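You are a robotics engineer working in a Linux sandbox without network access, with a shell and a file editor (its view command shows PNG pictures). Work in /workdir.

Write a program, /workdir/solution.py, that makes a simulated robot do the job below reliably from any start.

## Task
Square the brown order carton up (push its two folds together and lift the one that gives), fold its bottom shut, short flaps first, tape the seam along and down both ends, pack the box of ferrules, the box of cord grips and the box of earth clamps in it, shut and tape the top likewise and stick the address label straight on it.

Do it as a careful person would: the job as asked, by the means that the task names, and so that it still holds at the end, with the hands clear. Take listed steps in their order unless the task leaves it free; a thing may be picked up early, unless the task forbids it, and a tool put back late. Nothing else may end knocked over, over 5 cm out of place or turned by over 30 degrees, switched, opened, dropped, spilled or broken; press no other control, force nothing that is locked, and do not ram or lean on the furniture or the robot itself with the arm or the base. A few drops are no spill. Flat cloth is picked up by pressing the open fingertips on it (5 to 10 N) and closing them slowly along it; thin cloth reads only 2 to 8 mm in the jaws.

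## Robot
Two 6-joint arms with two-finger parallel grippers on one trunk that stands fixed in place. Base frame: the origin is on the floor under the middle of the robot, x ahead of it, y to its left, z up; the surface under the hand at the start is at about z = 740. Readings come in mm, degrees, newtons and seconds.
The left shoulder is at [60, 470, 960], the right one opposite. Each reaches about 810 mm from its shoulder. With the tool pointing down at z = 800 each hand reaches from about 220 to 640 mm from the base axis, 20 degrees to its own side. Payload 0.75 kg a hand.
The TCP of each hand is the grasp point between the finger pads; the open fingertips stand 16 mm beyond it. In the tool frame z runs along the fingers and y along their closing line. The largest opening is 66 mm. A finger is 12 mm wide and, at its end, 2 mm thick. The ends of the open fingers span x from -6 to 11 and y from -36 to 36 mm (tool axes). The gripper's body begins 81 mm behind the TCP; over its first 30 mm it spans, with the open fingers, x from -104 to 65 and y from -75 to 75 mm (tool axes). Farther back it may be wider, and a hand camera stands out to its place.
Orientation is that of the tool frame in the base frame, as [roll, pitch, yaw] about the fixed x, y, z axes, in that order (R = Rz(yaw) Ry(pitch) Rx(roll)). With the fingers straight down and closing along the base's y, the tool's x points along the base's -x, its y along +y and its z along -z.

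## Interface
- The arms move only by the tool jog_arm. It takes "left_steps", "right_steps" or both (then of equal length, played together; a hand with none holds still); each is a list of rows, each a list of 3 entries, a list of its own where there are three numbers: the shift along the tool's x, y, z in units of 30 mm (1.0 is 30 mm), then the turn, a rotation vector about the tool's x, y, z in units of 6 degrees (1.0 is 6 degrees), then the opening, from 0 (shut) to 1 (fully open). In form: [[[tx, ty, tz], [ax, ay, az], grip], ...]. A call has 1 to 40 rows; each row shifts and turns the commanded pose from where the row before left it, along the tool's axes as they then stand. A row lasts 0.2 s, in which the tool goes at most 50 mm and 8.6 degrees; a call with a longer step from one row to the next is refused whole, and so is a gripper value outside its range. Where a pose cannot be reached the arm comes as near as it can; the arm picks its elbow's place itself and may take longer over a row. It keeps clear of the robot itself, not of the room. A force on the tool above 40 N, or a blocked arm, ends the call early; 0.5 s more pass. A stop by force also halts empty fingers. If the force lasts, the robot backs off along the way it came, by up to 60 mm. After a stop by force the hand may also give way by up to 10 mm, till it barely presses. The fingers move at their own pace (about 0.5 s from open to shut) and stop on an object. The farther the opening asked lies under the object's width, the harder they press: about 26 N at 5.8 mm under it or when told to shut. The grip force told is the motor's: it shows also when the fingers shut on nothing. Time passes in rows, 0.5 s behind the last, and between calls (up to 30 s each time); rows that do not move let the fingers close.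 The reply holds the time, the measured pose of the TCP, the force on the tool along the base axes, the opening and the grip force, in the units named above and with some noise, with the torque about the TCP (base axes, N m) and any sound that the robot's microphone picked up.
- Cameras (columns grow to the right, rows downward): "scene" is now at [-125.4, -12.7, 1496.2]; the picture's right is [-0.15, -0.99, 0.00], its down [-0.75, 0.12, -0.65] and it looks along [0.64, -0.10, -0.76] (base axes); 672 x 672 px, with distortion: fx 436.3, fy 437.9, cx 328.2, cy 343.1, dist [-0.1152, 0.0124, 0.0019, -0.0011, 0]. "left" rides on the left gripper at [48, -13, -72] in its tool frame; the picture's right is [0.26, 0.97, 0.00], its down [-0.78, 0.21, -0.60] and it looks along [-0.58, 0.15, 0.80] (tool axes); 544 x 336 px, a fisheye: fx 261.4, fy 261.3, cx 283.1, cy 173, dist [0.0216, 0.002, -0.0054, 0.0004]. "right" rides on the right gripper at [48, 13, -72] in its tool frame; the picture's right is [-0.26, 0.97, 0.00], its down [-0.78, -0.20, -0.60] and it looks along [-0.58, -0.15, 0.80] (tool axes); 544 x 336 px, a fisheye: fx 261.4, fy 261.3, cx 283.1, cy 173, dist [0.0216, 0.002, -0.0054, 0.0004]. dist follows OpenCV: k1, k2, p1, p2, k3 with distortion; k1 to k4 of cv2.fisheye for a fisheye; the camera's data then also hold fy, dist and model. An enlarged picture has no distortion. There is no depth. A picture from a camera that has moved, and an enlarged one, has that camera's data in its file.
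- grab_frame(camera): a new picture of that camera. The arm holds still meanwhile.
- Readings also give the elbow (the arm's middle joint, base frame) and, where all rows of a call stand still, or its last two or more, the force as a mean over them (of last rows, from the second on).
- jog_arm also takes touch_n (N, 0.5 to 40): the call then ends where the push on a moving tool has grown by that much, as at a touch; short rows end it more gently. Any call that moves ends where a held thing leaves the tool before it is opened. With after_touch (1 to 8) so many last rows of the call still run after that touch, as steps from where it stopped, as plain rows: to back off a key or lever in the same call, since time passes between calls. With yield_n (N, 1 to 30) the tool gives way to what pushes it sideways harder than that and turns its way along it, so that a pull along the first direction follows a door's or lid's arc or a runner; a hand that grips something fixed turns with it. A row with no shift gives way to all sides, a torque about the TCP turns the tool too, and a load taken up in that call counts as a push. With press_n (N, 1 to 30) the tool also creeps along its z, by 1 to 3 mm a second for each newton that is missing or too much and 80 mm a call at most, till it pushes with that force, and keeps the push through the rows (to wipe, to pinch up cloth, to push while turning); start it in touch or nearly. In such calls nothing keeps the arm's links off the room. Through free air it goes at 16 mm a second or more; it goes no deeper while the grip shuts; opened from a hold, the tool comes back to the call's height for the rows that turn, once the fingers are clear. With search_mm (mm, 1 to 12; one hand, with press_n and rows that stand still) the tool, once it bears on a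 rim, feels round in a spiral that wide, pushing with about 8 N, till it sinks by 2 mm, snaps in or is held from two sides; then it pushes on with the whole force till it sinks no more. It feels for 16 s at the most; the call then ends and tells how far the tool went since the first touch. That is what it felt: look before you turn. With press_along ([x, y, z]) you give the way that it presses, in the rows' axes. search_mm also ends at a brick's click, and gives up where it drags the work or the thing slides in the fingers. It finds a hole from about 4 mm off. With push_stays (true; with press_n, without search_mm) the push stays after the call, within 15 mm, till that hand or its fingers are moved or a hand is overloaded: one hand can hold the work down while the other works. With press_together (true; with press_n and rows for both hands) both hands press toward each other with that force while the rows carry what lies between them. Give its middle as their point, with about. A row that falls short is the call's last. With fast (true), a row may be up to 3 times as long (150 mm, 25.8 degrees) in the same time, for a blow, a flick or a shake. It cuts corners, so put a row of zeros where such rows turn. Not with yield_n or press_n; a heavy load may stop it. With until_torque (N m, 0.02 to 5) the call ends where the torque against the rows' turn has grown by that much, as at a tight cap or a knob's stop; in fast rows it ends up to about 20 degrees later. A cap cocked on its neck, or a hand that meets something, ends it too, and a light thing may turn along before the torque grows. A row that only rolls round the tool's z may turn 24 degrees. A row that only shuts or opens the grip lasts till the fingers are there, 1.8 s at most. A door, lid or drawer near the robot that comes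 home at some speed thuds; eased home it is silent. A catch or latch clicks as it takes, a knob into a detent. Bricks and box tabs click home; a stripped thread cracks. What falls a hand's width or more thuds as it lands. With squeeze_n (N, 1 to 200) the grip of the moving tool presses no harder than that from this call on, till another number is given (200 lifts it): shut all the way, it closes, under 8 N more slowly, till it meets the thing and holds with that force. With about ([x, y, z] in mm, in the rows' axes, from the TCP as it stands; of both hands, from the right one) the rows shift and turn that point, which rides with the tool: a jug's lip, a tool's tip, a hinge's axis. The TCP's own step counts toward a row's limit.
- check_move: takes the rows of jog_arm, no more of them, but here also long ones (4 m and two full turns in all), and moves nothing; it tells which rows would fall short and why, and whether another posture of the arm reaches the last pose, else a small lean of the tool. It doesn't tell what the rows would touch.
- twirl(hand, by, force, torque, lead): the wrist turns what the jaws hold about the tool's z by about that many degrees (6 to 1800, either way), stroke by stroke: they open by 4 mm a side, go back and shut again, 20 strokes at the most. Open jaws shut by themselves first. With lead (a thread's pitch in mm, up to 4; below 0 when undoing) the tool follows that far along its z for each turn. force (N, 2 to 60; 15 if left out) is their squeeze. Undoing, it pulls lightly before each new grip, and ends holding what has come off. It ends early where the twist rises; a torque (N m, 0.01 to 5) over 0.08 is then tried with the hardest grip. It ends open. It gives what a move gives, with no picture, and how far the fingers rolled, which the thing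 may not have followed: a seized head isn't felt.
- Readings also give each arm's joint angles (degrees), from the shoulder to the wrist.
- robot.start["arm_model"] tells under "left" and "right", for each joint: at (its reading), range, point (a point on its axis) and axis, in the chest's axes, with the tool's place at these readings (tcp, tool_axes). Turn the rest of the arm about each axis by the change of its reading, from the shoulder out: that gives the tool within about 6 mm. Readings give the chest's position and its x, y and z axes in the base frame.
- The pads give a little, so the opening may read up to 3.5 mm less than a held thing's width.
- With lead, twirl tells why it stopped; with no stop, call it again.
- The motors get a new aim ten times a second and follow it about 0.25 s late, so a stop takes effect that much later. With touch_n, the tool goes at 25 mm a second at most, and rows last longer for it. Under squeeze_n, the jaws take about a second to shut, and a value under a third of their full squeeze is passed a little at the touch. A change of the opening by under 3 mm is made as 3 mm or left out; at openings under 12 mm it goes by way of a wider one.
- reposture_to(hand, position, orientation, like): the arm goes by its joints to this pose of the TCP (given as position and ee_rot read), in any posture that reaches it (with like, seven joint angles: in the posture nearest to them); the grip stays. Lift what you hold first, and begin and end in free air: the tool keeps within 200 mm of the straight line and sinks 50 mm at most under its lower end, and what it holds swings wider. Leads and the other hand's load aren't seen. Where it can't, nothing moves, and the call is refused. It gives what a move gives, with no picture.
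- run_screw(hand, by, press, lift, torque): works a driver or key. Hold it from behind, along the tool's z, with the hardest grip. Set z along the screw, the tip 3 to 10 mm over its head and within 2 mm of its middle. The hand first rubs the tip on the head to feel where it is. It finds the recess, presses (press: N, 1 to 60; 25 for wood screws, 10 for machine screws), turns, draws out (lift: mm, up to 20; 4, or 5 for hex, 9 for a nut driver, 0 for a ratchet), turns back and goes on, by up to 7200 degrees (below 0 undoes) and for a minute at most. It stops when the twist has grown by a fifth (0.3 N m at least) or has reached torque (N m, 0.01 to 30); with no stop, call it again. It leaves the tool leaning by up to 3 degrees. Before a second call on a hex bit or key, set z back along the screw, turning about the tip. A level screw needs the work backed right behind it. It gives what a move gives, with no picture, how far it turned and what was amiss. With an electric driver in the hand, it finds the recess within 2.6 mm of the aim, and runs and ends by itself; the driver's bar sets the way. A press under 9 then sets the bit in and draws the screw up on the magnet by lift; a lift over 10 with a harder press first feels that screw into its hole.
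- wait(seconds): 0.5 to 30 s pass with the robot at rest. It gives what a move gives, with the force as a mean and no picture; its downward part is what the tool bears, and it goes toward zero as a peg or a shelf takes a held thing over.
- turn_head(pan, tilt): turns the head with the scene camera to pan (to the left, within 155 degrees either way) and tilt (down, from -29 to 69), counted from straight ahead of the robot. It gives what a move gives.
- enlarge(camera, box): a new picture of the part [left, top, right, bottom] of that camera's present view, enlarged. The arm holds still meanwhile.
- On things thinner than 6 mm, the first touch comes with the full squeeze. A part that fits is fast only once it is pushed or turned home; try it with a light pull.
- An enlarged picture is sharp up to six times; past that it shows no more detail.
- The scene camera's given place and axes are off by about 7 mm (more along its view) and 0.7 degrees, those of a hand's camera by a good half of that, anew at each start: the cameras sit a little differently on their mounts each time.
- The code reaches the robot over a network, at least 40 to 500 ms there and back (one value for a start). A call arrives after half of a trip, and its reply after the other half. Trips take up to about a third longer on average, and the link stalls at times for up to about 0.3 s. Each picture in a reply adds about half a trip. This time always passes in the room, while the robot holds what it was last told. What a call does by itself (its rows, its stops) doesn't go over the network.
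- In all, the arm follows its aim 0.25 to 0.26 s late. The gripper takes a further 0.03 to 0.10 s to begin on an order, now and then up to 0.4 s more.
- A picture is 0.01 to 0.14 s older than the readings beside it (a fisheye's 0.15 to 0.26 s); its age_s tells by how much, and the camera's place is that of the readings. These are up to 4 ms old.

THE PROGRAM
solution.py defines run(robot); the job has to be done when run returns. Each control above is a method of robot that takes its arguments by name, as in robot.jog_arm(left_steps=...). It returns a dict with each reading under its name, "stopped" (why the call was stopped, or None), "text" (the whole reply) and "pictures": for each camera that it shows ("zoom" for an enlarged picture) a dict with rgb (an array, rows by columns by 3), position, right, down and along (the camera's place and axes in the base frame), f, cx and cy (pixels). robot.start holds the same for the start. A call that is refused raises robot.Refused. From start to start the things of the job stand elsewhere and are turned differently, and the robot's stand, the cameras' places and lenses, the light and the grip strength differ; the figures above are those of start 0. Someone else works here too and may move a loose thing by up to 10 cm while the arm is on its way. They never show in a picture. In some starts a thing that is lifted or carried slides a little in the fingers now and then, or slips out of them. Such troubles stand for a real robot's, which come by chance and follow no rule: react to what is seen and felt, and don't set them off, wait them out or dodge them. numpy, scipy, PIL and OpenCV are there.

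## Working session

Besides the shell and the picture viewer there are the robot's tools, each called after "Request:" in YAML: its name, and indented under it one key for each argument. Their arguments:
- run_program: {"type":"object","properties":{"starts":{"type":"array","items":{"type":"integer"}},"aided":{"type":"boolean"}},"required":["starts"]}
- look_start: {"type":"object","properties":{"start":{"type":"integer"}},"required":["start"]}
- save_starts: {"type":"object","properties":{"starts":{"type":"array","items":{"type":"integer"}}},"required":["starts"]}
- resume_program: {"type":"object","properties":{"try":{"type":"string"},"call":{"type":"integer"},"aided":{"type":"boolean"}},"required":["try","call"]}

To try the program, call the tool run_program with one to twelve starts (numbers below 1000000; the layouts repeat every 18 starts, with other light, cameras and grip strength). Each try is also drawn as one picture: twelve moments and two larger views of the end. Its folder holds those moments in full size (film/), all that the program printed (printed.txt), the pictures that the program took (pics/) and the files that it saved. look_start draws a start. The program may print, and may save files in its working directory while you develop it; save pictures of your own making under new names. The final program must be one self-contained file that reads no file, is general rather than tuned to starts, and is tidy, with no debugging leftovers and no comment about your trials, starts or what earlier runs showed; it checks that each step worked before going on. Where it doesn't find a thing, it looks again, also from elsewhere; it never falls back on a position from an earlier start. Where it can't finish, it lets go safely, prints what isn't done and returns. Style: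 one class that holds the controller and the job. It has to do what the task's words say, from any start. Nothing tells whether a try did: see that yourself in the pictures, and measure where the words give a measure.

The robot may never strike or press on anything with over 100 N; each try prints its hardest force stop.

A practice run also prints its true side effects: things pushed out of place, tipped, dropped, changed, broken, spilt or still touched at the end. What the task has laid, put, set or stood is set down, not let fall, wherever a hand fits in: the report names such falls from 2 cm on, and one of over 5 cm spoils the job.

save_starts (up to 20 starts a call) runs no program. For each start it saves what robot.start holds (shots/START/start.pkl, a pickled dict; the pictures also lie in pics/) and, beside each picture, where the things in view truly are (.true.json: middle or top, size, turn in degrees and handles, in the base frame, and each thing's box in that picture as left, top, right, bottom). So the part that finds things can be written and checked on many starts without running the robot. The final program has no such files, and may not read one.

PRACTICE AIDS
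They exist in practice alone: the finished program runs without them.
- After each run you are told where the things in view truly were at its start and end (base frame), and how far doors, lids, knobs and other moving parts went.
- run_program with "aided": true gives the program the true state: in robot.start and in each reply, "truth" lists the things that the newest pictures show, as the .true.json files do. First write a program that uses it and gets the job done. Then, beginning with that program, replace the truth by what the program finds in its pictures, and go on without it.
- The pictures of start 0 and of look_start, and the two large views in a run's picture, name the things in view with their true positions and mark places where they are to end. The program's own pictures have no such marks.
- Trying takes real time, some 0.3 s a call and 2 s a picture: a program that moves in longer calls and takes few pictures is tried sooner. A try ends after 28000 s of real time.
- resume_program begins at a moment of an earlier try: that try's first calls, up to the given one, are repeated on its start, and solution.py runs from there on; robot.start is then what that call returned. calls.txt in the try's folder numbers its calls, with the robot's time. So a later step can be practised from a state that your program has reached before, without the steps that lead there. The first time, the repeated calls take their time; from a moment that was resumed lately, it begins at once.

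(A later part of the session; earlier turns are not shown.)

Request:
run_program:
  starts: [72,74,76,78,79,80,82,85,86,87,88,89]
  aided: false

```text
start 72: the program ran to its end; ended at 1514 s after 710 calls; force stops 0; side effects: none; picture: runs/106_start72/film.png
truly, at the start (base frame, mm): brown order carton middle [408.0, -176.0, 742.0], turned -93.0 degrees; box of ferrules middle [296.0, 17.0, 765.0], turned -86.0 degrees; brown order carton inside top [358.0, -173.0, 813.0], turned -93.0 degrees; box of cord grips middle [388.0, 19.0, 766.0], turned -93.0 degrees; box of earth clamps middle [480.0, 20.0, 764.0], turned -87.0 degrees; address label middle [477.0, 186.0, 815.0], turned -93.0 degrees; order tray middle [388.0, 19.0, 745.0], turned -89.0 degrees; brown order carton left bottom flap middle [322.0, -141.0, 748.0], turned to 0.0 degrees (shut 90.0, open 0.0); brown order carton front bottom flap middle [317.0, -171.0, 742.0], turned to 0.0 degrees (shut 90.0, open 0.0); label feeder middle [510.0, 185.0, 777.0], turned -93.0 degrees; brown order carton left wall middle [409.0, -146.0, 748.0], turned to 2.0 degrees (shut 90.0, open 0.0); brown order carton back bottom flap middle [309.0, -311.0, 751.0], turned to 0.0 degrees (shut 90.0, open 0.0); brown order carton back wall middle [401.0, -315.0, 751.0], turned to 178.0 degrees (shut 90.0, open 0.0); brown order carton left top flap middle [497.0, -150.0, 748.0], turned to 0.0 degrees (shut 90.0, open 0.0); brown order carton front top flap middle [499.0, -180.0, 742.0], turned to 0.0 degrees (shut 90.0, open 0.0); brown order carton back top flap middle [492.0, -320.0, 751.0], turned to 0.0 degrees (shut 90.0, open 0.0)
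truly, at the end (base frame, mm): brown order carton middle [374.0, -87.0, 797.0], turned -10.0 degrees; box of ferrules middle [434.0, -186.0, 768.0], turned 83.0 degrees; brown order carton inside top [361.0, -158.0, 748.0], turned -10.0 degrees; box of cord grips middle [376.0, -180.0, 768.0], turned 82.0 degrees; box of earth clamps middle [316.0, -162.0, 767.0], turned 82.0 degrees; address label middle [370.0, -125.0, 855.0], turned -103.0 degrees; brown order carton back top flap middle [361.0, -194.0, 853.0], turned to 89.4 degrees (shut 90.0, open 0.0); brown order carton back wall middle [354.0, -229.0, 797.0], turned to 92.7 degrees (shut 90.0, open 0.0); green tape gun middle [487.0, -533.0, 769.0], turned 4.0 degrees; brown order carton right top flap middle [429.0, -171.0, 849.0], turned to 90.0 degrees (shut 90.0, open 0.0); brown order carton left top flap middle [299.0, -145.0, 849.0], turned to 90.0 degrees (shut 90.0, open 0.0); orange work t-shirt middle [573.0, 419.0, 780.0], its own corners (two of the hem, then the upper outer ends) [[451.0, 422.0, 742.0], [582.0, 431.0, 742.0], [475.0, 306.0, 749.0], [488.0, 483.0, 741.0]], the middle of its top edge [688.0, 393.0, 745.0], 14% lying open; brown order carton front top flap middle [367.0, -122.0, 853.0], turned to 90.3 degrees (shut 90.0, open 0.0); brown order carton left wall middle [264.0, -140.0, 797.0], turned to 87.3 degrees (shut 90.0, open 0.0); brown order carton right wall middle [464.0, -176.0, 797.0], turned to 87.3 degrees (shut 90.0, open 0.0); brown order carton back bottom flap middle [361.0, -194.0, 742.0], turned to 90.0 degrees (shut 90.0, open 0.0)
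truly, parts that move: brown order carton left bottom flap turns from 90 (shut) to 0 (open) degrees: 0 at the start, 0 to 160.8 on the way, 89.7 at the end; brown order carton front bottom flap turns from 90 (shut) to 0 (open) degrees: 0 at the start, 0 to 90.5 on the way, 90 at the end; brown order carton left wall turns from 90 (shut) to 0 (open) degrees: 2 at the start, 2 to 135.1 on the way, 87.3 at the end; brown order carton back bottom flap turns from 90 (shut) to 0 (open) degrees: 0 at the start, -10.9 to 90.9 on the way, 90 at the end; brown order carton back wall turns from 90 (shut) to 0 (open) degrees: 178 at the start, 45 to 178 on the way, 92.7 at the end; brown order carton left top flap turns from 90 (shut) to 0 (open) degrees: 0 at the start, 0 to 150.3 on the way, 90 at the end; brown order carton front top flap turns from 90 (shut) to 0 (open) degrees: 0 at the start, -7.6 to 90.4 on the way, 90.3 at the end; brown order carton back top flap turns from 90 (shut) to 0 (open) degrees: 0 at the start, -0.5 to 90.3 on the way, 89.4 at the end
The carton is packed, taped and labelled.

start 74: the program ran to its end; ended at 1799 s after 725 calls; force stops 0; side effects: none; picture: runs/106_start74/film.png
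truly, at the start (base frame, mm): brown order carton middle [461.0, -91.0, 742.0], turned -91.0 degrees; box of ferrules middle [350.0, 125.0, 765.0], turned -87.0 degrees; brown order carton inside top [411.0, -90.0, 813.0], turned -91.0 degrees; box of cord grips middle [442.0, 125.0, 766.0], turned -94.0 degrees; box of earth clamps middle [534.0, 126.0, 764.0], turned -88.0 degrees; address label middle [511.0, 276.0, 815.0], turned -90.0 degrees; brown order carton back bottom flap middle [366.0, -229.0, 751.0], turned to 0.0 degrees (shut 90.0, open 0.0); brown order carton back wall middle [458.0, -231.0, 751.0], turned to 178.0 degrees (shut 90.0, open 0.0); brown order carton front bottom flap middle [370.0, -89.0, 742.0], turned to 0.0 degrees (shut 90.0, open 0.0); brown order carton left bottom flap middle [374.0, -59.0, 748.0], turned to 0.0 degrees (shut 90.0, open 0.0); brown order carton left wall middle [462.0, -61.0, 748.0], turned to 2.0 degrees (shut 90.0, open 0.0); label feeder middle [544.0, 277.0, 777.0], turned -90.0 degrees; brown order carton back top flap middle [549.0, -233.0, 751.0], turned to 0.0 degrees (shut 90.0, open 0.0); order tray middle [442.0, 125.0, 745.0], turned -90.0 degrees; brown order carton front top flap middle [552.0, -93.0, 742.0], turned to 0.0 degrees (shut 90.0, open 0.0); brown order carton left top flap middle [549.0, -63.0, 748.0], turned to 0.0 degrees (shut 90.0, open 0.0)
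truly, at the end (base frame, mm): brown order carton middle [341.0, -68.0, 797.0], turned -6.0 degrees; box of ferrules middle [407.0, -139.0, 768.0], turned 84.0 degrees; brown order carton inside top [334.0, -139.0, 748.0], turned -6.0 degrees; box of cord grips middle [350.0, -127.0, 768.0], turned 85.0 degrees; box of earth clamps middle [286.0, -130.0, 767.0], turned 83.0 degrees; address label middle [341.0, -107.0, 855.0], turned -97.0 degrees; green tape gun middle [470.0, -471.0, 769.0], turned 16.0 degrees; brown order carton back top flap middle [335.0, -175.0, 853.0], turned to 89.5 degrees (shut 90.0, open 0.0); brown order carton back wall middle [331.0, -211.0, 797.0], turned to 91.8 degrees (shut 90.0, open 0.0); brown order carton right top flap middle [402.0, -147.0, 849.0], turned to 90.3 degrees (shut 90.0, open 0.0); brown order carton left top flap middle [270.0, -132.0, 849.0], turned to 90.8 degrees (shut 90.0, open 0.0); brown order carton front top flap middle [338.0, -103.0, 853.0], turned to 90.4 degrees (shut 90.0, open 0.0); label feeder middle [544.0, 277.0, 777.0], turned -90.0 degrees; brown order carton left wall middle [235.0, -129.0, 797.0], turned to 88.2 degrees (shut 90.0, open 0.0); brown order carton right wall middle [437.0, -150.0, 797.0], turned to 88.2 degrees (shut 90.0, open 0.0); brown order carton back bottom flap middle [335.0, -175.0, 742.0], turned to 90.0 degrees (shut 90.0, open 0.0)
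truly, parts that move: brown order carton back bottom flap turns from 90 (shut) to 0 (open) degrees: 0 at the start, -9.9 to 90.9 on the way, 90 at the end; brown order carton back wall turns from 90 (shut) to 0 (open) degrees: 178 at the start, 45 to 178 on the way, 91.8 at the end; brown order carton front bottom flap turns from 90 (shut) to 0 (open) degrees: 0 at the start, 0 to 90.5 on the way, 90 at the end; brown order carton left bottom flap turns from 90 (shut) to 0 (open) degrees: 0 at the start, 0 to 162.2 on the way, 89.7 at the end; brown order carton left wall turns from 90 (shut) to 0 (open) degrees: 2 at the start, 2 to 135 on the way, 88.2 at the end; brown order carton back top flap turns from 90 (shut) to 0 (open) degrees: 0 at the start, -1.9 to 90.4 on the way, 89.5 at the end; brown order carton front top flap turns from 90 (shut) to 0 (open) degrees: 0 at the start, -0.4 to 90.8 on the way, 90.4 at the end; brown order carton left top flap turns from 90 (shut) to 0 (open) degrees: 0 at the start, -5.6 to 150 on the way, 90.8 at the end
The carton is packed, taped and labelled.

start 76: the program ran to its end; ended at 1562 s after 702 calls; force stops 0; side effects: none; picture: runs/106_start76/film.png
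truly, at the start (base frame, mm): box of ferrules middle [399.0, 15.0, 765.0], turned -87.0 degrees; brown order carton inside top [464.0, -184.0, 813.0], turned -88.0 degrees; box of cord grips middle [491.0, 15.0, 766.0], turned -94.0 degrees; box of earth clamps middle [583.0, 15.0, 764.0], turned -88.0 degrees; address label middle [609.0, 164.0, 815.0], turned -86.0 degrees; brown order carton back bottom flap middle [426.0, -325.0, 751.0], turned to 0.0 degrees (shut 90.0, open 0.0); brown order carton front bottom flap middle [422.0, -186.0, 742.0], turned to 0.0 degrees (shut 90.0, open 0.0); brown order carton left bottom flap middle [425.0, -155.0, 748.0], turned to 0.0 degrees (shut 90.0, open 0.0); brown order carton back wall middle [517.0, -323.0, 751.0], turned to 178.0 degrees (shut 90.0, open 0.0); brown order carton left wall middle [512.0, -153.0, 748.0], turned to 2.0 degrees (shut 90.0, open 0.0); brown order carton back top flap middle [608.0, -320.0, 751.0], turned to 0.0 degrees (shut 90.0, open 0.0); brown order carton front top flap middle [605.0, -181.0, 742.0], turned to 0.0 degrees (shut 90.0, open 0.0); brown order carton left top flap middle [600.0, -151.0, 748.0], turned to 0.0 degrees (shut 90.0, open 0.0); order tray middle [491.0, 15.0, 745.0], turned -90.0 degrees; green tape gun middle [590.0, -551.0, 769.0], turned 3.0 degrees
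truly, at the end (base frame, mm): brown order carton middle [392.0, -91.0, 797.0], turned -10.0 degrees; box of ferrules middle [454.0, -190.0, 768.0], turned 83.0 degrees; brown order carton inside top [380.0, -161.0, 748.0], turned -10.0 degrees; box of cord grips middle [393.0, -182.0, 768.0], turned 82.0 degrees; box of earth clamps middle [333.0, -164.0, 767.0], turned -99.0 degrees; address label middle [391.0, -129.0, 855.0], turned -102.0 degrees; brown order carton back top flap middle [380.0, -198.0, 853.0], turned to 89.4 degrees (shut 90.0, open 0.0); brown order carton back wall middle [374.0, -233.0, 797.0], turned to 92.7 degrees (shut 90.0, open 0.0); brown order carton left top flap middle [318.0, -149.0, 849.0], turned to 90.0 degrees (shut 90.0, open 0.0); brown order carton right top flap middle [448.0, -175.0, 849.0], turned to 90.0 degrees (shut 90.0, open 0.0); brown order carton front top flap middle [386.0, -126.0, 853.0], turned to 90.3 degrees (shut 90.0, open 0.0); brown order carton left wall middle [282.0, -144.0, 797.0], turned to 87.3 degrees (shut 90.0, open 0.0); brown order carton back bottom flap middle [380.0, -198.0, 742.0], turned to 90.0 degrees (shut 90.0, open 0.0); brown order carton right wall middle [483.0, -179.0, 797.0], turned to 87.3 degrees (shut 90.0, open 0.0); green tape gun middle [593.0, -549.0, 769.0], turned 1.0 degrees
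truly, parts that move: brown order carton back bottom flap turns from 90 (shut) to 0 (open) degrees: 0 at the start, -10.1 to 90.7 on the way, 90 at the end; brown order carton front bottom flap turns from 90 (shut) to 0 (open) degrees: 0 at the start, 0 to 90.4 on the way, 90 at the end; brown order carton left bottom flap turns from 90 (shut) to 0 (open) degrees: 0 at the start, 0 to 159 on the way, 89.7 at the end; brown order carton back wall turns from 90 (shut) to 0 (open) degrees: 178 at the start, 45 to 178 on the way, 92.7 at the end; brown order carton left wall turns from 90 (shut) to 0 (open) degrees: 2 at the start, 2 to 135.1 on the way, 87.3 at the end; brown order carton back top flap turns from 90 (shut) to 0 (open) degrees: 0 at the start, -0.2 to 90.4 on the way, 89.4 at the end; brown order carton front top flap turns from 90 (shut) to 0 (open) degrees: 0 at the start, -6.7 to 90.4 on the way, 90.3 at the end; brown order carton left top flap turns from 90 (shut) to 0 (open) degrees: 0 at the start, -1.2 to 150.3 on the way, 90 at the end
The carton is packed, taped and labelled.

start 78: the program ran to its end; ended at 882 s after 387 calls; force stops 0; side effects: none; picture: runs/106_start78/film.png
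truly, at the start (base frame, mm): brown order carton middle [427.0, -99.0, 742.0], turned -91.0 degrees; box of ferrules middle [524.0, 105.0, 765.0], turned 97.0 degrees; brown order carton inside top [377.0, -98.0, 813.0], turned -91.0 degrees; box of cord grips middle [432.0, 98.0, 766.0], turned 90.0 degrees; box of earth clamps middle [340.0, 91.0, 764.0], turned 96.0 degrees; address label middle [454.0, 275.0, 815.0], turned -91.0 degrees; brown order carton left bottom flap middle [340.0, -67.0, 748.0], turned to 0.0 degrees (shut 90.0, open 0.0); brown order carton front bottom flap middle [336.0, -97.0, 742.0], turned to 0.0 degrees (shut 90.0, open 0.0); brown order carton back bottom flap middle [332.0, -237.0, 751.0], turned to 0.0 degrees (shut 90.0, open 0.0); brown order carton left wall middle [428.0, -69.0, 748.0], turned to 2.0 degrees (shut 90.0, open 0.0); brown order carton back wall middle [424.0, -239.0, 751.0], turned to 178.0 degrees (shut 90.0, open 0.0); brown order carton left top flap middle [515.0, -71.0, 748.0], turned to 0.0 degrees (shut 90.0, open 0.0); brown order carton front top flap middle [518.0, -101.0, 742.0], turned to 0.0 degrees (shut 90.0, open 0.0); brown order carton back top flap middle [515.0, -241.0, 751.0], turned to 0.0 degrees (shut 90.0, open 0.0); order tray middle [432.0, 98.0, 745.0], turned 94.0 degrees; label feeder middle [487.0, 274.0, 777.0], turned -91.0 degrees
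truly, at the end (base frame, mm): brown order carton middle [329.0, -274.0, 797.0], turned -180.0 degrees; box of ferrules middle [281.0, -188.0, 768.0], turned -89.0 degrees; brown order carton inside top [328.0, -203.0, 748.0], turned -180.0 degrees; box of cord grips middle [432.0, 98.0, 766.0], turned 90.0 degrees; box of earth clamps middle [340.0, 91.0, 764.0], turned 96.0 degrees; address label middle [454.0, 275.0, 815.0], turned -91.0 degrees; brown order carton front top flap middle [329.0, -275.0, 889.0], turned to -1.5 degrees (shut 90.0, open 0.0); brown order carton right top flap middle [224.0, -203.0, 885.0], turned to 0.0 degrees (shut 90.0, open 0.0); green tape gun middle [407.0, -469.0, 769.0], turned 8.0 degrees; brown order carton left top flap middle [428.0, -202.0, 885.0], turned to 0.0 degrees (shut 90.0, open 0.0); brown order carton back top flap middle [323.0, -132.0, 889.0], turned to 1.4 degrees (shut 90.0, open 0.0); brown order carton right wall middle [224.0, -203.0, 797.0], turned to 87.9 degrees (shut 90.0, open 0.0); brown order carton front bottom flap middle [329.0, -239.0, 742.0], turned to 90.0 degrees (shut 90.0, open 0.0); brown order carton left wall middle [428.0, -202.0, 797.0], turned to 87.9 degrees (shut 90.0, open 0.0); label feeder middle [487.0, 274.0, 777.0], turned -91.0 degrees; orange work t-shirt middle [573.0, 519.0, 780.0], its own corners (two of the hem, then the upper outer ends) [[451.0, 522.0, 742.0], [582.0, 531.0, 742.0], [475.0, 406.0, 749.0], [488.0, 583.0, 741.0]], the middle of its top edge [688.0, 493.0, 745.0], 14% lying open
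truly, parts that move: brown order carton left bottom flap turns from 90 (shut) to 0 (open) degrees: 0 at the start, 0 to 162.4 on the way, 93.4 at the end; brown order carton front bottom flap turns from 90 (shut) to 0 (open) degrees: 0 at the start, 0 to 90.5 on the way, 90 at the end; brown order carton back bottom flap turns from 90 (shut) to 0 (open) degrees: 0 at the start, -11.1 to 91 on the way, 90.3 at the end; brown order carton left wall turns from 90 (shut) to 0 (open) degrees: 2 at the start, 2 to 135.1 on the way, 87.9 at the end; brown order carton back wall turns from 90 (shut) to 0 (open) degrees: 178 at the start, 45 to 178 on the way, 92.1 at the end; brown order carton left top flap turns from 90 (shut) to 0 (open) degrees: 0 at the start, 0 to 0 on the way, 0 at the end; brown order carton front top flap turns from 90 (shut) to 0 (open) degrees: 0 at the start, -2.3 to 7.3 on the way, -1.5 at the end; brown order carton back top flap turns from 90 (shut) to 0 (open) degrees: 0 at the start, -0.4 to 3.8 on the way, 1.4 at the end
the right hand cannot reach [439.  98. 793.]
the right hand cannot reach [439.  98. 793.]
the right hand cannot reach [439.  98. 793.]
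Not done: packing the cord grips, packing the earth clamps, folding its top, taping one end of its top, turning it round, taping the other end of its top, sticking the label on

start 79: the program ran to its end; ended at 1607 s after 691 calls; force stops 0; side effects: none; picture: runs/106_start79/film.png
truly, at the start (base frame, mm): brown order carton middle [448.0, -142.0, 742.0], turned -95.0 degrees; box of ferrules middle [299.0, 65.0, 765.0], turned -87.0 degrees; brown order carton inside top [399.0, -138.0, 813.0], turned -95.0 degrees; box of cord grips middle [391.0, 65.0, 766.0], turned -94.0 degrees; box of earth clamps middle [483.0, 65.0, 764.0], turned -88.0 degrees; address label middle [477.0, 228.0, 815.0], turned -87.0 degrees; order tray middle [391.0, 65.0, 745.0], turned -90.0 degrees; brown order carton left bottom flap middle [364.0, -104.0, 748.0], turned to 0.0 degrees (shut 90.0, open 0.0); brown order carton front bottom flap middle [357.0, -134.0, 742.0], turned to 0.0 degrees (shut 90.0, open 0.0); label feeder middle [510.0, 229.0, 777.0], turned -87.0 degrees; brown order carton back bottom flap middle [346.0, -274.0, 751.0], turned to 0.0 degrees (shut 90.0, open 0.0); brown order carton left wall middle [451.0, -112.0, 748.0], turned to 2.0 degrees (shut 90.0, open 0.0); brown order carton back wall middle [437.0, -281.0, 751.0], turned to 178.0 degrees (shut 90.0, open 0.0); brown order carton left top flap middle [538.0, -119.0, 748.0], turned to 0.0 degrees (shut 90.0, open 0.0); brown order carton front top flap middle [539.0, -149.0, 742.0], turned to 0.0 degrees (shut 90.0, open 0.0); brown order carton back top flap middle [528.0, -289.0, 751.0], turned to 0.0 degrees (shut 90.0, open 0.0)
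truly, at the end (base frame, mm): brown order carton middle [339.0, -69.0, 797.0], turned -6.0 degrees; box of ferrules middle [407.0, -161.0, 768.0], turned 87.0 degrees; brown order carton inside top [332.0, -140.0, 748.0], turned -6.0 degrees; box of cord grips middle [348.0, -164.0, 768.0], turned -93.0 degrees; box of earth clamps middle [286.0, -148.0, 767.0], turned -92.0 degrees; address label middle [337.0, -108.0, 855.0], turned -97.0 degrees; green tape gun middle [416.0, -533.0, 769.0], turned 2.0 degrees; brown order carton back top flap middle [335.0, -177.0, 853.0], turned to 89.4 degrees (shut 90.0, open 0.0); brown order carton back wall middle [331.0, -212.0, 797.0], turned to 92.7 degrees (shut 90.0, open 0.0); brown order carton right top flap middle [401.0, -148.0, 849.0], turned to 90.0 degrees (shut 90.0, open 0.0); brown order carton left top flap middle [270.0, -132.0, 849.0], turned to 90.1 degrees (shut 90.0, open 0.0); orange work t-shirt middle [573.0, 469.0, 780.0], its own corners (two of the hem, then the upper outer ends) [[451.0, 472.0, 742.0], [582.0, 481.0, 742.0], [475.0, 356.0, 749.0], [488.0, 533.0, 741.0]], the middle of its top edge [688.0, 443.0, 745.0], 14% lying open; brown order carton front top flap middle [336.0, -104.0, 853.0], turned to 90.3 degrees (shut 90.0, open 0.0); brown order carton left wall middle [234.0, -131.0, 797.0], turned to 87.3 degrees (shut 90.0, open 0.0); label feeder middle [510.0, 229.0, 777.0], turned -87.0 degrees; brown order carton back bottom flap middle [335.0, -177.0, 742.0], turned to 90.0 degrees (shut 90.0, open 0.0)
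truly, parts that move: brown order carton left bottom flap turns from 90 (shut) to 0 (open) degrees: 0 at the start, 0 to 163.4 on the way, 89.7 at the end; brown order carton front bottom flap turns from 90 (shut) to 0 (open) degrees: 0 at the start, -0.6 to 90.5 on the way, 90 at the end; brown order carton back bottom flap turns from 90 (shut) to 0 (open) degrees: 0 at the start, -11.1 to 90.9 on the way, 90 at the end; brown order carton left wall turns from 90 (shut) to 0 (open) degrees: 2 at the start, 2 to 135.1 on the way, 87.3 at the end; brown order carton back wall turns from 90 (shut) to 0 (open) degrees: 178 at the start, 45 to 178 on the way, 92.7 at the end; brown order carton left top flap turns from 90 (shut) to 0 (open) degrees: 0 at the start, -0.3 to 150.4 on the way, 90.1 at the end; brown order carton front top flap turns from 90 (shut) to 0 (open) degrees: 0 at the start, -9 to 90.5 on the way, 90.3 at the end; brown order carton back top flap turns from 90 (shut) to 0 (open) degrees: 0 at the start, -0.9 to 90.4 on the way, 89.4 at the end
The carton is packed, taped and labelled.

start 80: the program ran to its end; ended at 1599 s after 647 calls; force stops 0; side effects: none; picture: runs/106_start80/film.png
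truly, at the start (base frame, mm): box of ferrules middle [349.0, 167.0, 765.0], turned -83.0 degrees; brown order carton inside top [433.0, -42.0, 813.0], turned -95.0 degrees; box of cord grips middle [441.0, 173.0, 766.0], turned -90.0 degrees; box of earth clamps middle [533.0, 178.0, 764.0], turned -84.0 degrees; address label middle [542.0, 338.0, 815.0], turned -90.0 degrees; brown order carton back bottom flap middle [379.0, -177.0, 751.0], turned to 0.0 degrees (shut 90.0, open 0.0); brown order carton front bottom flap middle [392.0, -38.0, 742.0], turned to 0.0 degrees (shut 90.0, open 0.0); brown order carton left bottom flap middle [398.0, -8.0, 748.0], turned to 0.0 degrees (shut 90.0, open 0.0); brown order carton back wall middle [470.0, -186.0, 751.0], turned to 178.0 degrees (shut 90.0, open 0.0); brown order carton left wall middle [485.0, -16.0, 748.0], turned to 2.0 degrees (shut 90.0, open 0.0); order tray middle [441.0, 173.0, 745.0], turned -86.0 degrees; brown order carton back top flap middle [560.0, -194.0, 751.0], turned to 0.0 degrees (shut 90.0, open 0.0); brown order carton front top flap middle [574.0, -55.0, 742.0], turned to 0.0 degrees (shut 90.0, open 0.0); brown order carton left top flap middle [573.0, -25.0, 748.0], turned to 0.0 degrees (shut 90.0, open 0.0); label feeder middle [575.0, 338.0, 777.0], turned -90.0 degrees
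truly, at the end (base frame, mm): brown order carton middle [337.0, -75.0, 797.0], turned -5.0 degrees; box of ferrules middle [405.0, -144.0, 768.0], turned -94.0 degrees; brown order carton inside top [331.0, -146.0, 748.0], turned -5.0 degrees; box of cord grips middle [347.0, -132.0, 768.0], turned 86.0 degrees; box of earth clamps middle [286.0, -139.0, 767.0], turned 87.0 degrees; address label middle [336.0, -115.0, 855.0], turned -96.0 degrees; brown order carton back top flap middle [334.0, -183.0, 853.0], turned to 89.4 degrees (shut 90.0, open 0.0); green tape gun middle [481.0, -440.0, 769.0], turned 2.0 degrees; brown order carton back wall middle [331.0, -218.0, 797.0], turned to 92.7 degrees (shut 90.0, open 0.0); brown order carton right top flap middle [400.0, -154.0, 849.0], turned to 90.0 degrees (shut 90.0, open 0.0); brown order carton left top flap middle [268.0, -140.0, 849.0], turned to 90.2 degrees (shut 90.0, open 0.0); brown order carton front top flap middle [334.0, -110.0, 853.0], turned to 90.4 degrees (shut 90.0, open 0.0); label feeder middle [575.0, 338.0, 777.0], turned -90.0 degrees; brown order carton left wall middle [232.0, -138.0, 797.0], turned to 87.3 degrees (shut 90.0, open 0.0); brown order carton right wall middle [435.0, -155.0, 797.0], turned to 87.3 degrees (shut 90.0, open 0.0); brown order carton back bottom flap middle [334.0, -183.0, 742.0], turned to 90.0 degrees (shut 90.0, open 0.0)
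truly, parts that move: brown order carton back bottom flap turns from 90 (shut) to 0 (open) degrees: 0 at the start, -10.8 to 90.8 on the way, 90 at the end; brown order carton front bottom flap turns from 90 (shut) to 0 (open) degrees: 0 at the start, 0 to 90.5 on the way, 90 at the end; brown order carton left bottom flap turns from 90 (shut) to 0 (open) degrees: 0 at the start, 0 to 160.5 on the way, 89.7 at the end; brown order carton back wall turns from 90 (shut) to 0 (open) degrees: 178 at the start, 45 to 178 on the way, 92.7 at the end; brown order carton left wall turns from 90 (shut) to 0 (open) degrees: 2 at the start, 2 to 135 on the way, 87.3 at the end; brown order carton back top flap turns from 90 (shut) to 0 (open) degrees: 0 at the start, -1.4 to 90.4 on the way, 89.4 at the end; brown order carton front top flap turns from 90 (shut) to 0 (open) degrees: 0 at the start, 0 to 90.5 on the way, 90.4 at the end; brown order carton left top flap turns from 90 (shut) to 0 (open) degrees: 0 at the start, -3.6 to 150.4 on the way, 90.2 at the end
The carton is packed, taped and labelled.

start 82: the program ran to its end; ended at 1550 s after 716 calls; force stops 0; side effects: none; picture: runs/106_start82/film.png
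truly, at the start (base frame, mm): brown order carton middle [381.0, -152.0, 742.0], turned -91.0 degrees; box of ferrules middle [359.0, 42.0, 765.0], turned -88.0 degrees; brown order carton inside top [331.0, -151.0, 813.0], turned -91.0 degrees; box of cord grips middle [451.0, 41.0, 766.0], turned -95.0 degrees; box of earth clamps middle [543.0, 40.0, 764.0], turned -89.0 degrees; address label middle [509.0, 208.0, 815.0], turned -97.0 degrees; order tray middle [451.0, 41.0, 745.0], turned -91.0 degrees; brown order carton left bottom flap middle [294.0, -120.0, 748.0], turned to 0.0 degrees (shut 90.0, open 0.0); brown order carton left wall middle [382.0, -122.0, 748.0], turned to 2.0 degrees (shut 90.0, open 0.0); brown order carton back wall middle [378.0, -292.0, 751.0], turned to 178.0 degrees (shut 90.0, open 0.0); label feeder middle [542.0, 204.0, 777.0], turned -97.0 degrees; brown order carton back top flap middle [469.0, -294.0, 751.0], turned to 0.0 degrees (shut 90.0, open 0.0); brown order carton left top flap middle [469.0, -124.0, 748.0], turned to 0.0 degrees (shut 90.0, open 0.0); brown order carton back bottom flap middle [286.0, -290.0, 751.0], turned to 0.0 degrees (shut 90.0, open 0.0); brown order carton front bottom flap middle [290.0, -150.0, 742.0], turned to 0.0 degrees (shut 90.0, open 0.0); brown order carton front top flap middle [472.0, -154.0, 742.0], turned to 0.0 degrees (shut 90.0, open 0.0)
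truly, at the end (base frame, mm): brown order carton middle [377.0, -85.0, 797.0], turned -9.0 degrees; box of ferrules middle [439.0, -182.0, 768.0], turned 83.0 degrees; brown order carton inside top [366.0, -156.0, 748.0], turned -9.0 degrees; box of cord grips middle [381.0, -178.0, 768.0], turned 83.0 degrees; box of earth clamps middle [319.0, -161.0, 767.0], turned -96.0 degrees; address label middle [369.0, -123.0, 855.0], turned -101.0 degrees; brown order carton back top flap middle [364.0, -192.0, 853.0], turned to 89.5 degrees (shut 90.0, open 0.0); brown order carton back wall middle [358.0, -227.0, 797.0], turned to 91.8 degrees (shut 90.0, open 0.0); green tape gun middle [482.0, -538.0, 769.0], turned -2.0 degrees; brown order carton left top flap middle [303.0, -144.0, 849.0], turned to 90.1 degrees (shut 90.0, open 0.0); brown order carton right top flap middle [433.0, -168.0, 849.0], turned to 90.0 degrees (shut 90.0, open 0.0); orange work t-shirt middle [573.0, 469.0, 780.0], its own corners (two of the hem, then the upper outer ends) [[451.0, 472.0, 742.0], [582.0, 481.0, 742.0], [475.0, 356.0, 749.0], [488.0, 533.0, 741.0]], the middle of its top edge [688.0, 443.0, 745.0], 14% lying open; brown order carton front top flap middle [371.0, -120.0, 853.0], turned to 90.4 degrees (shut 90.0, open 0.0); brown order carton left wall middle [267.0, -140.0, 797.0], turned to 88.2 degrees (shut 90.0, open 0.0); brown order carton back bottom flap middle [364.0, -192.0, 742.0], turned to 90.0 degrees (shut 90.0, open 0.0); brown order carton right wall middle [468.0, -173.0, 797.0], turned to 88.2 degrees (shut 90.0, open 0.0)
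truly, parts that move: brown order carton left bottom flap turns from 90 (shut) to 0 (open) degrees: 0 at the start, 0 to 161.7 on the way, 89.7 at the end; brown order carton left wall turns from 90 (shut) to 0 (open) degrees: 2 at the start, 2 to 135.1 on the way, 88.2 at the end; brown order carton back wall turns from 90 (shut) to 0 (open) degrees: 178 at the start, 45 to 178 on the way, 91.8 at the end; brown order carton back top flap turns from 90 (shut) to 0 (open) degrees: 0 at the start, -4.2 to 90.5 on the way, 89.5 at the end; brown order carton left top flap turns from 90 (shut) to 0 (open) degrees: 0 at the start, -3.5 to 150.5 on the way, 90.1 at the end; brown order carton back bottom flap turns from 90 (shut) to 0 (open) degrees: 0 at the start, -11.3 to 91 on the way, 90 at the end; brown order carton front bottom flap turns from 90 (shut) to 0 (open) degrees: 0 at the start, 0 to 90.5 on the way, 90 at the end; brown order carton front top flap turns from 90 (shut) to 0 (open) degrees: 0 at the start, -7.1 to 90.8 on the way, 90.4 at the end
the box of cord grips has slipped out
The carton is packed, taped and labelled.

start 85: the program ran to its end; ended at 1610 s after 720 calls; force stops 0; side effects: none; picture: runs/106_start85/film.png
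truly, at the start (base frame, mm): brown order carton middle [391.0, -241.0, 742.0], turned -111.0 degrees; box of ferrules middle [285.0, -22.0, 765.0], turned -88.0 degrees; brown order carton inside top [345.0, -223.0, 813.0], turned -111.0 degrees; box of cord grips middle [377.0, -23.0, 766.0], turned -95.0 degrees; box of earth clamps middle [469.0, -24.0, 764.0], turned -89.0 degrees; address label middle [437.0, 147.0, 815.0], turned -96.0 degrees; order tray middle [377.0, -23.0, 745.0], turned -91.0 degrees; brown order carton back top flap middle [425.0, -405.0, 751.0], turned to 0.0 degrees (shut 90.0, open 0.0); brown order carton back wall middle [340.0, -372.0, 751.0], turned to 178.0 degrees (shut 90.0, open 0.0); label feeder middle [470.0, 143.0, 777.0], turned -96.0 degrees; brown order carton front top flap middle [476.0, -275.0, 742.0], turned to 0.0 degrees (shut 90.0, open 0.0); brown order carton left top flap middle [483.0, -245.0, 748.0], turned to 0.0 degrees (shut 90.0, open 0.0); brown order carton back bottom flap middle [255.0, -338.0, 751.0], turned to 0.0 degrees (shut 90.0, open 0.0); brown order carton left wall middle [402.0, -213.0, 748.0], turned to 2.0 degrees (shut 90.0, open 0.0); green tape gun middle [345.0, -597.0, 769.0], turned 10.0 degrees; brown order carton left bottom flap middle [321.0, -181.0, 748.0], turned to 0.0 degrees (shut 90.0, open 0.0)
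truly, at the end (base frame, mm): brown order carton middle [373.0, -133.0, 797.0], turned -10.0 degrees; box of ferrules middle [436.0, -233.0, 768.0], turned 83.0 degrees; brown order carton inside top [361.0, -203.0, 748.0], turned -10.0 degrees; box of cord grips middle [379.0, -229.0, 768.0], turned 83.0 degrees; box of earth clamps middle [316.0, -205.0, 767.0], turned 81.0 degrees; address label middle [371.0, -174.0, 855.0], turned -104.0 degrees; brown order carton back top flap middle [362.0, -240.0, 853.0], turned to 89.6 degrees (shut 90.0, open 0.0); green tape gun middle [351.0, -598.0, 769.0], turned 10.0 degrees; brown order carton back wall middle [356.0, -275.0, 797.0], turned to 92.7 degrees (shut 90.0, open 0.0); brown order carton left top flap middle [300.0, -191.0, 849.0], turned to 90.0 degrees (shut 90.0, open 0.0); brown order carton right top flap middle [429.0, -217.0, 849.0], turned to 90.0 degrees (shut 90.0, open 0.0); brown order carton front top flap middle [367.0, -168.0, 853.0], turned to 90.3 degrees (shut 90.0, open 0.0); orange work t-shirt middle [523.0, 369.0, 780.0], its own corners (two of the hem, then the upper outer ends) [[401.0, 372.0, 742.0], [532.0, 381.0, 742.0], [425.0, 256.0, 749.0], [438.0, 433.0, 741.0]], the middle of its top edge [638.0, 343.0, 745.0], 14% lying open; brown order carton left wall middle [264.0, -187.0, 797.0], turned to 87.3 degrees (shut 90.0, open 0.0); brown order carton right wall middle [465.0, -221.0, 797.0], turned to 87.3 degrees (shut 90.0, open 0.0); brown order carton back bottom flap middle [362.0, -240.0, 742.0], turned to 90.0 degrees (shut 90.0, open 0.0)
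truly, parts that move: brown order carton back top flap turns from 90 (shut) to 0 (open) degrees: 0 at the start, -2.3 to 90.3 on the way, 89.6 at the end; brown order carton back wall turns from 90 (shut) to 0 (open) degrees: 178 at the start, 45 to 178 on the way, 92.7 at the end; brown order carton front top flap turns from 90 (shut) to 0 (open) degrees: 0 at the start, -8.5 to 90.4 on the way, 90.3 at the end; brown order carton left top flap turns from 90 (shut) to 0 (open) degrees: 0 at the start, 0 to 150.1 on the way, 90 at the end; brown order carton back bottom flap turns from 90 (shut) to 0 (open) degrees: 0 at the start, -8 to 90.7 on the way, 90 at the end; brown order carton left wall turns from 90 (shut) to 0 (open) degrees: 2 at the start, 2 to 135.1 on the way, 87.3 at the end; brown order carton left bottom flap turns from 90 (shut) to 0 (open) degrees: 0 at the start, 0 to 158.9 on the way, 89.7 at the end; brown order carton front bottom flap turns from 90 (shut) to 0 (open) degrees: 0 at the start, -0.7 to 90.4 on the way, 90 at the end
The carton is packed, taped and labelled.

start 86: the program ran to its end; ended at 1420 s after 647 calls; force stops 0; side effects: none; picture: runs/106_start86/film.png
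truly, at the start (base frame, mm): brown order carton middle [411.0, -51.0, 742.0], turned -80.0 degrees; box of ferrules middle [302.0, 181.0, 765.0], turned -90.0 degrees; brown order carton inside top [362.0, -60.0, 813.0], turned -80.0 degrees; box of cord grips middle [394.0, 177.0, 766.0], turned -97.0 degrees; box of earth clamps middle [486.0, 172.0, 764.0], turned -91.0 degrees; address label middle [466.0, 345.0, 815.0], turned -100.0 degrees; order tray middle [394.0, 177.0, 745.0], turned -93.0 degrees; brown order carton left bottom flap middle [319.0, -37.0, 748.0], turned to 0.0 degrees (shut 90.0, open 0.0); brown order carton front bottom flap middle [321.0, -67.0, 742.0], turned to 0.0 degrees (shut 90.0, open 0.0); label feeder middle [499.0, 339.0, 777.0], turned -100.0 degrees; brown order carton left wall middle [405.0, -21.0, 748.0], turned to 2.0 degrees (shut 90.0, open 0.0); brown order carton back bottom flap middle [346.0, -205.0, 751.0], turned to 0.0 degrees (shut 90.0, open 0.0); brown order carton back wall middle [436.0, -188.0, 751.0], turned to 178.0 degrees (shut 90.0, open 0.0); brown order carton left top flap middle [491.0, -5.0, 748.0], turned to 0.0 degrees (shut 90.0, open 0.0); brown order carton front top flap middle [500.0, -34.0, 742.0], turned to 0.0 degrees (shut 90.0, open 0.0); brown order carton back top flap middle [526.0, -172.0, 751.0], turned to 0.0 degrees (shut 90.0, open 0.0)
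truly, at the end (base frame, mm): brown order carton middle [340.0, -74.0, 797.0], turned -6.0 degrees; box of ferrules middle [410.0, -145.0, 768.0], turned -95.0 degrees; brown order carton inside top [333.0, -146.0, 748.0], turned -6.0 degrees; box of cord grips middle [350.0, -133.0, 768.0], turned 85.0 degrees; box of earth clamps middle [289.0, -137.0, 767.0], turned 85.0 degrees; address label middle [340.0, -111.0, 855.0], turned -101.0 degrees; green tape gun middle [453.0, -409.0, 769.0], turned 3.0 degrees; brown order carton back top flap middle [336.0, -182.0, 853.0], turned to 89.4 degrees (shut 90.0, open 0.0); brown order carton back wall middle [332.0, -218.0, 797.0], turned to 92.7 degrees (shut 90.0, open 0.0); label feeder middle [499.0, 339.0, 777.0], turned -100.0 degrees; brown order carton right top flap middle [402.0, -154.0, 849.0], turned to 90.0 degrees (shut 90.0, open 0.0); brown order carton left top flap middle [270.0, -137.0, 849.0], turned to 90.0 degrees (shut 90.0, open 0.0); orange work t-shirt middle [573.0, 569.0, 780.0], its own corners (two of the hem, then the upper outer ends) [[451.0, 572.0, 742.0], [582.0, 581.0, 742.0], [475.0, 456.0, 749.0], [488.0, 633.0, 741.0]], the middle of its top edge [688.0, 543.0, 745.0], 14% lying open; brown order carton front top flap middle [337.0, -110.0, 853.0], turned to 90.3 degrees (shut 90.0, open 0.0); brown order carton left wall middle [235.0, -135.0, 797.0], turned to 87.3 degrees (shut 90.0, open 0.0); brown order carton right wall middle [437.0, -157.0, 797.0], turned to 87.3 degrees (shut 90.0, open 0.0)
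truly, parts that move: brown order carton left bottom flap turns from 90 (shut) to 0 (open) degrees: 0 at the start, 0 to 159 on the way, 89.7 at the end; brown order carton front bottom flap turns from 90 (shut) to 0 (open) degrees: 0 at the start, 0 to 90.4 on the way, 90 at the end; brown order carton left wall turns from 90 (shut) to 0 (open) degrees: 2 at the start, 2 to 135 on the way, 87.3 at the end; brown order carton back bottom flap turns from 90 (shut) to 0 (open) degrees: 0 at the start, -11.5 to 90.7 on the way, 90 at the end; brown order carton back wall turns from 90 (shut) to 0 (open) degrees: 178 at the start, 45 to 178 on the way, 92.7 at the end; brown order carton left top flap turns from 90 (shut) to 0 (open) degrees: 0 at the start, -3.7 to 150.3 on the way, 90 at the end; brown order carton front top flap turns from 90 (shut) to 0 (open) degrees: 0 at the start, 0 to 90.4 on the way, 90.3 at the end; brown order carton back top flap turns from 90 (shut) to 0 (open) degrees: 0 at the start, -1.2 to 90.3 on the way, 89.4 at the end
The carton is packed, taped and labelled.

start 87: the program ran to its end; ended at 1540 s after 708 calls; force stops 0; side effects: none; picture: runs/106_start87/film.png
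truly, at the start (base frame, mm): box of ferrules middle [364.0, 34.0, 765.0], turned 1.0 degrees; brown order carton inside top [473.0, -144.0, 813.0], turned -102.0 degrees; box of cord grips middle [367.0, 126.0, 766.0], turned -6.0 degrees; box of earth clamps middle [371.0, 218.0, 764.0], turned 0.0 degrees; address label middle [555.0, 249.0, 815.0], turned -101.0 degrees; order tray middle [367.0, 126.0, 745.0], turned -2.0 degrees; brown order carton front bottom flap middle [433.0, -135.0, 742.0], turned to 0.0 degrees (shut 90.0, open 0.0); brown order carton left bottom flap middle [443.0, -106.0, 748.0], turned to 0.0 degrees (shut 90.0, open 0.0); brown order carton back bottom flap middle [403.0, -272.0, 751.0], turned to 0.0 degrees (shut 90.0, open 0.0); brown order carton left wall middle [528.0, -125.0, 748.0], turned to 2.0 degrees (shut 90.0, open 0.0); brown order carton back wall middle [492.0, -291.0, 751.0], turned to 178.0 degrees (shut 90.0, open 0.0); label feeder middle [587.0, 243.0, 777.0], turned -101.0 degrees; brown order carton left top flap middle [614.0, -144.0, 748.0], turned to 0.0 degrees (shut 90.0, open 0.0); brown order carton front top flap middle [611.0, -174.0, 742.0], turned to 0.0 degrees (shut 90.0, open 0.0); brown order carton back top flap middle [582.0, -311.0, 751.0], turned to 0.0 degrees (shut 90.0, open 0.0)
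truly, at the end (base frame, mm): brown order carton middle [378.0, -79.0, 797.0], turned -9.0 degrees; box of ferrules middle [440.0, -177.0, 768.0], turned -97.0 degrees; brown order carton inside top [367.0, -150.0, 748.0], turned -9.0 degrees; box of cord grips middle [383.0, -169.0, 768.0], turned 82.0 degrees; box of earth clamps middle [326.0, -154.0, 767.0], turned -97.0 degrees; address label middle [371.0, -120.0, 855.0], turned -100.0 degrees; green tape gun middle [454.0, -513.0, 769.0], turned 5.0 degrees; brown order carton back top flap middle [364.0, -186.0, 853.0], turned to 89.9 degrees (shut 90.0, open 0.0); brown order carton back wall middle [359.0, -222.0, 797.0], turned to 91.2 degrees (shut 90.0, open 0.0); brown order carton left top flap middle [303.0, -140.0, 847.0], turned to 92.8 degrees (shut 90.0, open 0.0); brown order carton right top flap middle [434.0, -161.0, 848.0], turned to 91.6 degrees (shut 90.0, open 0.0); brown order carton front top flap middle [373.0, -114.0, 853.0], turned to 90.5 degrees (shut 90.0, open 0.0); brown order carton left wall middle [268.0, -135.0, 797.0], turned to 88.8 degrees (shut 90.0, open 0.0); orange work t-shirt middle [623.0, 469.0, 780.0], its own corners (two of the hem, then the upper outer ends) [[501.0, 472.0, 742.0], [632.0, 481.0, 742.0], [525.0, 356.0, 749.0], [538.0, 533.0, 741.0]], the middle of its top edge [738.0, 443.0, 745.0], 14% lying open; brown order carton back bottom flap middle [364.0, -186.0, 742.0], turned to 90.0 degrees (shut 90.0, open 0.0); brown order carton right wall middle [469.0, -166.0, 797.0], turned to 88.8 degrees (shut 90.0, open 0.0)
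truly, parts that move: brown order carton front bottom flap turns from 90 (shut) to 0 (open) degrees: 0 at the start, 0 to 90.8 on the way, 90 at the end; brown order carton left bottom flap turns from 90 (shut) to 0 (open) degrees: 0 at the start, 0 to 162.8 on the way, 89.7 at the end; brown order carton back bottom flap turns from 90 (shut) to 0 (open) degrees: 0 at the start, -10.4 to 91.3 on the way, 90 at the end; brown order carton left wall turns from 90 (shut) to 0 (open) degrees: 2 at the start, 2 to 135.1 on the way, 88.8 at the end; brown order carton back wall turns from 90 (shut) to 0 (open) degrees: 178 at the start, 45 to 178 on the way, 91.2 at the end; brown order carton left top flap turns from 90 (shut) to 0 (open) degrees: 0 at the start, -0.3 to 158.1 on the way, 92.8 at the end; brown order carton front top flap turns from 90 (shut) to 0 (open) degrees: 0 at the start, -8.7 to 91.1 on the way, 90.5 at the end; brown order carton back top flap turns from 90 (shut) to 0 (open) degrees: 0 at the start, 0 to 90.7 on the way, 89.9 at the end
The carton is packed, taped and labelled.

start 88: the program ran to its end; ended at 1549 s after 709 calls; force stops 0; side effects: none; picture: runs/106_start88/film.png
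truly, at the start (base frame, mm): brown order carton middle [394.0, -192.0, 742.0], turned -98.0 degrees; box of ferrules middle [299.0, 15.0, 765.0], turned -87.0 degrees; brown order carton inside top [345.0, -185.0, 813.0], turned -98.0 degrees; box of cord grips middle [391.0, 15.0, 766.0], turned -94.0 degrees; box of earth clamps middle [483.0, 15.0, 764.0], turned -88.0 degrees; address label middle [464.0, 169.0, 815.0], turned -75.0 degrees; brown order carton back bottom flap middle [285.0, -318.0, 751.0], turned to 0.0 degrees (shut 90.0, open 0.0); brown order carton back wall middle [375.0, -330.0, 751.0], turned to 178.0 degrees (shut 90.0, open 0.0); brown order carton front bottom flap middle [304.0, -179.0, 742.0], turned to 0.0 degrees (shut 90.0, open 0.0); brown order carton left bottom flap middle [312.0, -150.0, 748.0], turned to 0.0 degrees (shut 90.0, open 0.0); brown order carton left wall middle [399.0, -162.0, 748.0], turned to 2.0 degrees (shut 90.0, open 0.0); order tray middle [391.0, 15.0, 745.0], turned -90.0 degrees; brown order carton back top flap middle [466.0, -343.0, 751.0], turned to 0.0 degrees (shut 90.0, open 0.0); brown order carton left top flap middle [485.0, -174.0, 748.0], turned to 0.0 degrees (shut 90.0, open 0.0); brown order carton front top flap middle [485.0, -204.0, 742.0], turned to 0.0 degrees (shut 90.0, open 0.0); label feeder middle [496.0, 178.0, 777.0], turned -75.0 degrees
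truly, at the end (base frame, mm): brown order carton middle [376.0, -95.0, 797.0], turned -9.0 degrees; box of ferrules middle [440.0, -192.0, 768.0], turned 84.0 degrees; brown order carton inside top [366.0, -166.0, 748.0], turned -9.0 degrees; box of cord grips middle [381.0, -189.0, 768.0], turned 85.0 degrees; box of earth clamps middle [320.0, -171.0, 767.0], turned 83.0 degrees; address label middle [374.0, -131.0, 855.0], turned -101.0 degrees; green tape gun middle [424.0, -508.0, 769.0], turned 9.0 degrees; brown order carton back top flap middle [366.0, -203.0, 853.0], turned to 89.4 degrees (shut 90.0, open 0.0); brown order carton back wall middle [361.0, -238.0, 797.0], turned to 92.5 degrees (shut 90.0, open 0.0); brown order carton left top flap middle [303.0, -155.0, 849.0], turned to 90.0 degrees (shut 90.0, open 0.0); brown order carton right top flap middle [434.0, -178.0, 849.0], turned to 90.0 degrees (shut 90.0, open 0.0); brown order carton front top flap middle [371.0, -131.0, 853.0], turned to 90.3 degrees (shut 90.0, open 0.0); orange work t-shirt middle [573.0, 419.0, 780.0], its own corners (two of the hem, then the upper outer ends) [[451.0, 422.0, 742.0], [582.0, 431.0, 742.0], [475.0, 306.0, 749.0], [488.0, 483.0, 741.0]], the middle of its top edge [688.0, 393.0, 745.0], 14% lying open; brown order carton left wall middle [268.0, -151.0, 797.0], turned to 87.5 degrees (shut 90.0, open 0.0); brown order carton back bottom flap middle [366.0, -203.0, 742.0], turned to 90.0 degrees (shut 90.0, open 0.0); brown order carton right wall middle [469.0, -182.0, 797.0], turned to 87.5 degrees (shut 90.0, open 0.0)
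truly, parts that move: brown order carton back bottom flap turns from 90 (shut) to 0 (open) degrees: 0 at the start, -9.7 to 90.7 on the way, 90 at the end; brown order carton back wall turns from 90 (shut) to 0 (open) degrees: 178 at the start, 45 to 178 on the way, 92.5 at the end; brown order carton front bottom flap turns from 90 (shut) to 0 (open) degrees: 0 at the start, 0 to 90.4 on the way, 90 at the end; brown order carton left bottom flap turns from 90 (shut) to 0 (open) degrees: 0 at the start, 0 to 158.5 on the way, 89.7 at the end; brown order carton left wall turns from 90 (shut) to 0 (open) degrees: 2 at the start, 2 to 135.1 on the way, 87.5 at the end; brown order carton back top flap turns from 90 (shut) to 0 (open) degrees: 0 at the start, -0.9 to 90.4 on the way, 89.4 at the end; brown order carton left top flap turns from 90 (shut) to 0 (open) degrees: 0 at the start, -0.3 to 150 on the way, 90 at the end; brown order carton front top flap turns from 90 (shut) to 0 (open) degrees: 0 at the start, -10.2 to 90.5 on the way, 90.3 at the end
The carton is packed, taped and labelled.

start 89: the program ran to its end; ended at 1378 s after 648 calls; force stops 0; side effects: none; picture: runs/106_start89/film.png
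truly, at the start (base frame, mm): brown order carton middle [474.0, -39.0, 742.0], turned -89.0 degrees; box of ferrules middle [340.0, 184.0, 765.0], turned -87.0 degrees; brown order carton inside top [424.0, -40.0, 813.0], turned -89.0 degrees; box of cord grips middle [432.0, 184.0, 766.0], turned -94.0 degrees; box of earth clamps middle [524.0, 184.0, 764.0], turned -88.0 degrees; address label middle [536.0, 334.0, 815.0], turned -87.0 degrees; order tray middle [432.0, 184.0, 745.0], turned -90.0 degrees; brown order carton left bottom flap middle [386.0, -10.0, 748.0], turned to 0.0 degrees (shut 90.0, open 0.0); brown order carton front bottom flap middle [382.0, -40.0, 742.0], turned to 0.0 degrees (shut 90.0, open 0.0); brown order carton back bottom flap middle [384.0, -180.0, 751.0], turned to 0.0 degrees (shut 90.0, open 0.0); label feeder middle [569.0, 336.0, 777.0], turned -87.0 degrees; brown order carton left wall middle [473.0, -9.0, 748.0], turned to 2.0 degrees (shut 90.0, open 0.0); brown order carton back wall middle [475.0, -179.0, 751.0], turned to 178.0 degrees (shut 90.0, open 0.0); brown order carton left top flap middle [561.0, -8.0, 748.0], turned to 0.0 degrees (shut 90.0, open 0.0); brown order carton front top flap middle [565.0, -38.0, 742.0], turned to 0.0 degrees (shut 90.0, open 0.0); brown order carton back top flap middle [567.0, -178.0, 751.0], turned to 0.0 degrees (shut 90.0, open 0.0)
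truly, at the end (base frame, mm): brown order carton middle [353.0, -74.0, 797.0], turned -4.0 degrees; box of ferrules middle [423.0, -148.0, 768.0], turned -94.0 degrees; brown order carton inside top [348.0, -146.0, 748.0], turned -4.0 degrees; box of cord grips middle [367.0, -133.0, 768.0], turned 86.0 degrees; box of earth clamps middle [304.0, -140.0, 767.0], turned 87.0 degrees; address label middle [352.0, -112.0, 855.0], turned -97.0 degrees; green tape gun middle [441.0, -366.0, 769.0], turned 12.0 degrees; brown order carton back top flap middle [352.0, -182.0, 853.0], turned to 89.4 degrees (shut 90.0, open 0.0); brown order carton back wall middle [349.0, -218.0, 797.0], turned to 92.7 degrees (shut 90.0, open 0.0); brown order carton left top flap middle [285.0, -140.0, 849.0], turned to 90.0 degrees (shut 90.0, open 0.0); brown order carton right top flap middle [417.0, -152.0, 849.0], turned to 90.0 degrees (shut 90.0, open 0.0); label feeder middle [569.0, 336.0, 777.0], turned -87.0 degrees; brown order carton front top flap middle [351.0, -110.0, 853.0], turned to 90.3 degrees (shut 90.0, open 0.0); brown order carton left wall middle [250.0, -139.0, 797.0], turned to 87.3 degrees (shut 90.0, open 0.0); brown order carton back bottom flap middle [352.0, -182.0, 742.0], turned to 90.0 degrees (shut 90.0, open 0.0); orange work t-shirt middle [622.0, 569.0, 780.0], its own corners (two of the hem, then the upper outer ends) [[501.0, 572.0, 742.0], [632.0, 581.0, 742.0], [525.0, 456.0, 749.0], [537.0, 634.0, 741.0]], the middle of its top edge [738.0, 543.0, 745.0], 14% lying open
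truly, parts that move: brown order carton left bottom flap turns from 90 (shut) to 0 (open) degrees: 0 at the start, 0 to 163.6 on the way, 89.7 at the end; brown order carton front bottom flap turns from 90 (shut) to 0 (open) degrees: 0 at the start, 0 to 90.5 on the way, 90 at the end; brown order carton back bottom flap turns from 90 (shut) to 0 (open) degrees: 0 at the start, -9.7 to 90.8 on the way, 90 at the end; brown order carton left wall turns from 90 (shut) to 0 (open) degrees: 2 at the start, 2 to 135 on the way, 87.3 at the end; brown order carton back wall turns from 90 (shut) to 0 (open) degrees: 178 at the start, 45 to 178 on the way, 92.7 at the end; brown order carton left top flap turns from 90 (shut) to 0 (open) degrees: 0 at the start, -4.5 to 150.1 on the way, 90 at the end; brown order carton front top flap turns from 90 (shut) to 0 (open) degrees: 0 at the start, 0 to 90.5 on the way, 90.3 at the end; brown order carton back top flap turns from 90 (shut) to 0 (open) degrees: 0 at the start, -1.4 to 90.4 on the way, 89.4 at the end
The carton is packed, taped and labelled.
```

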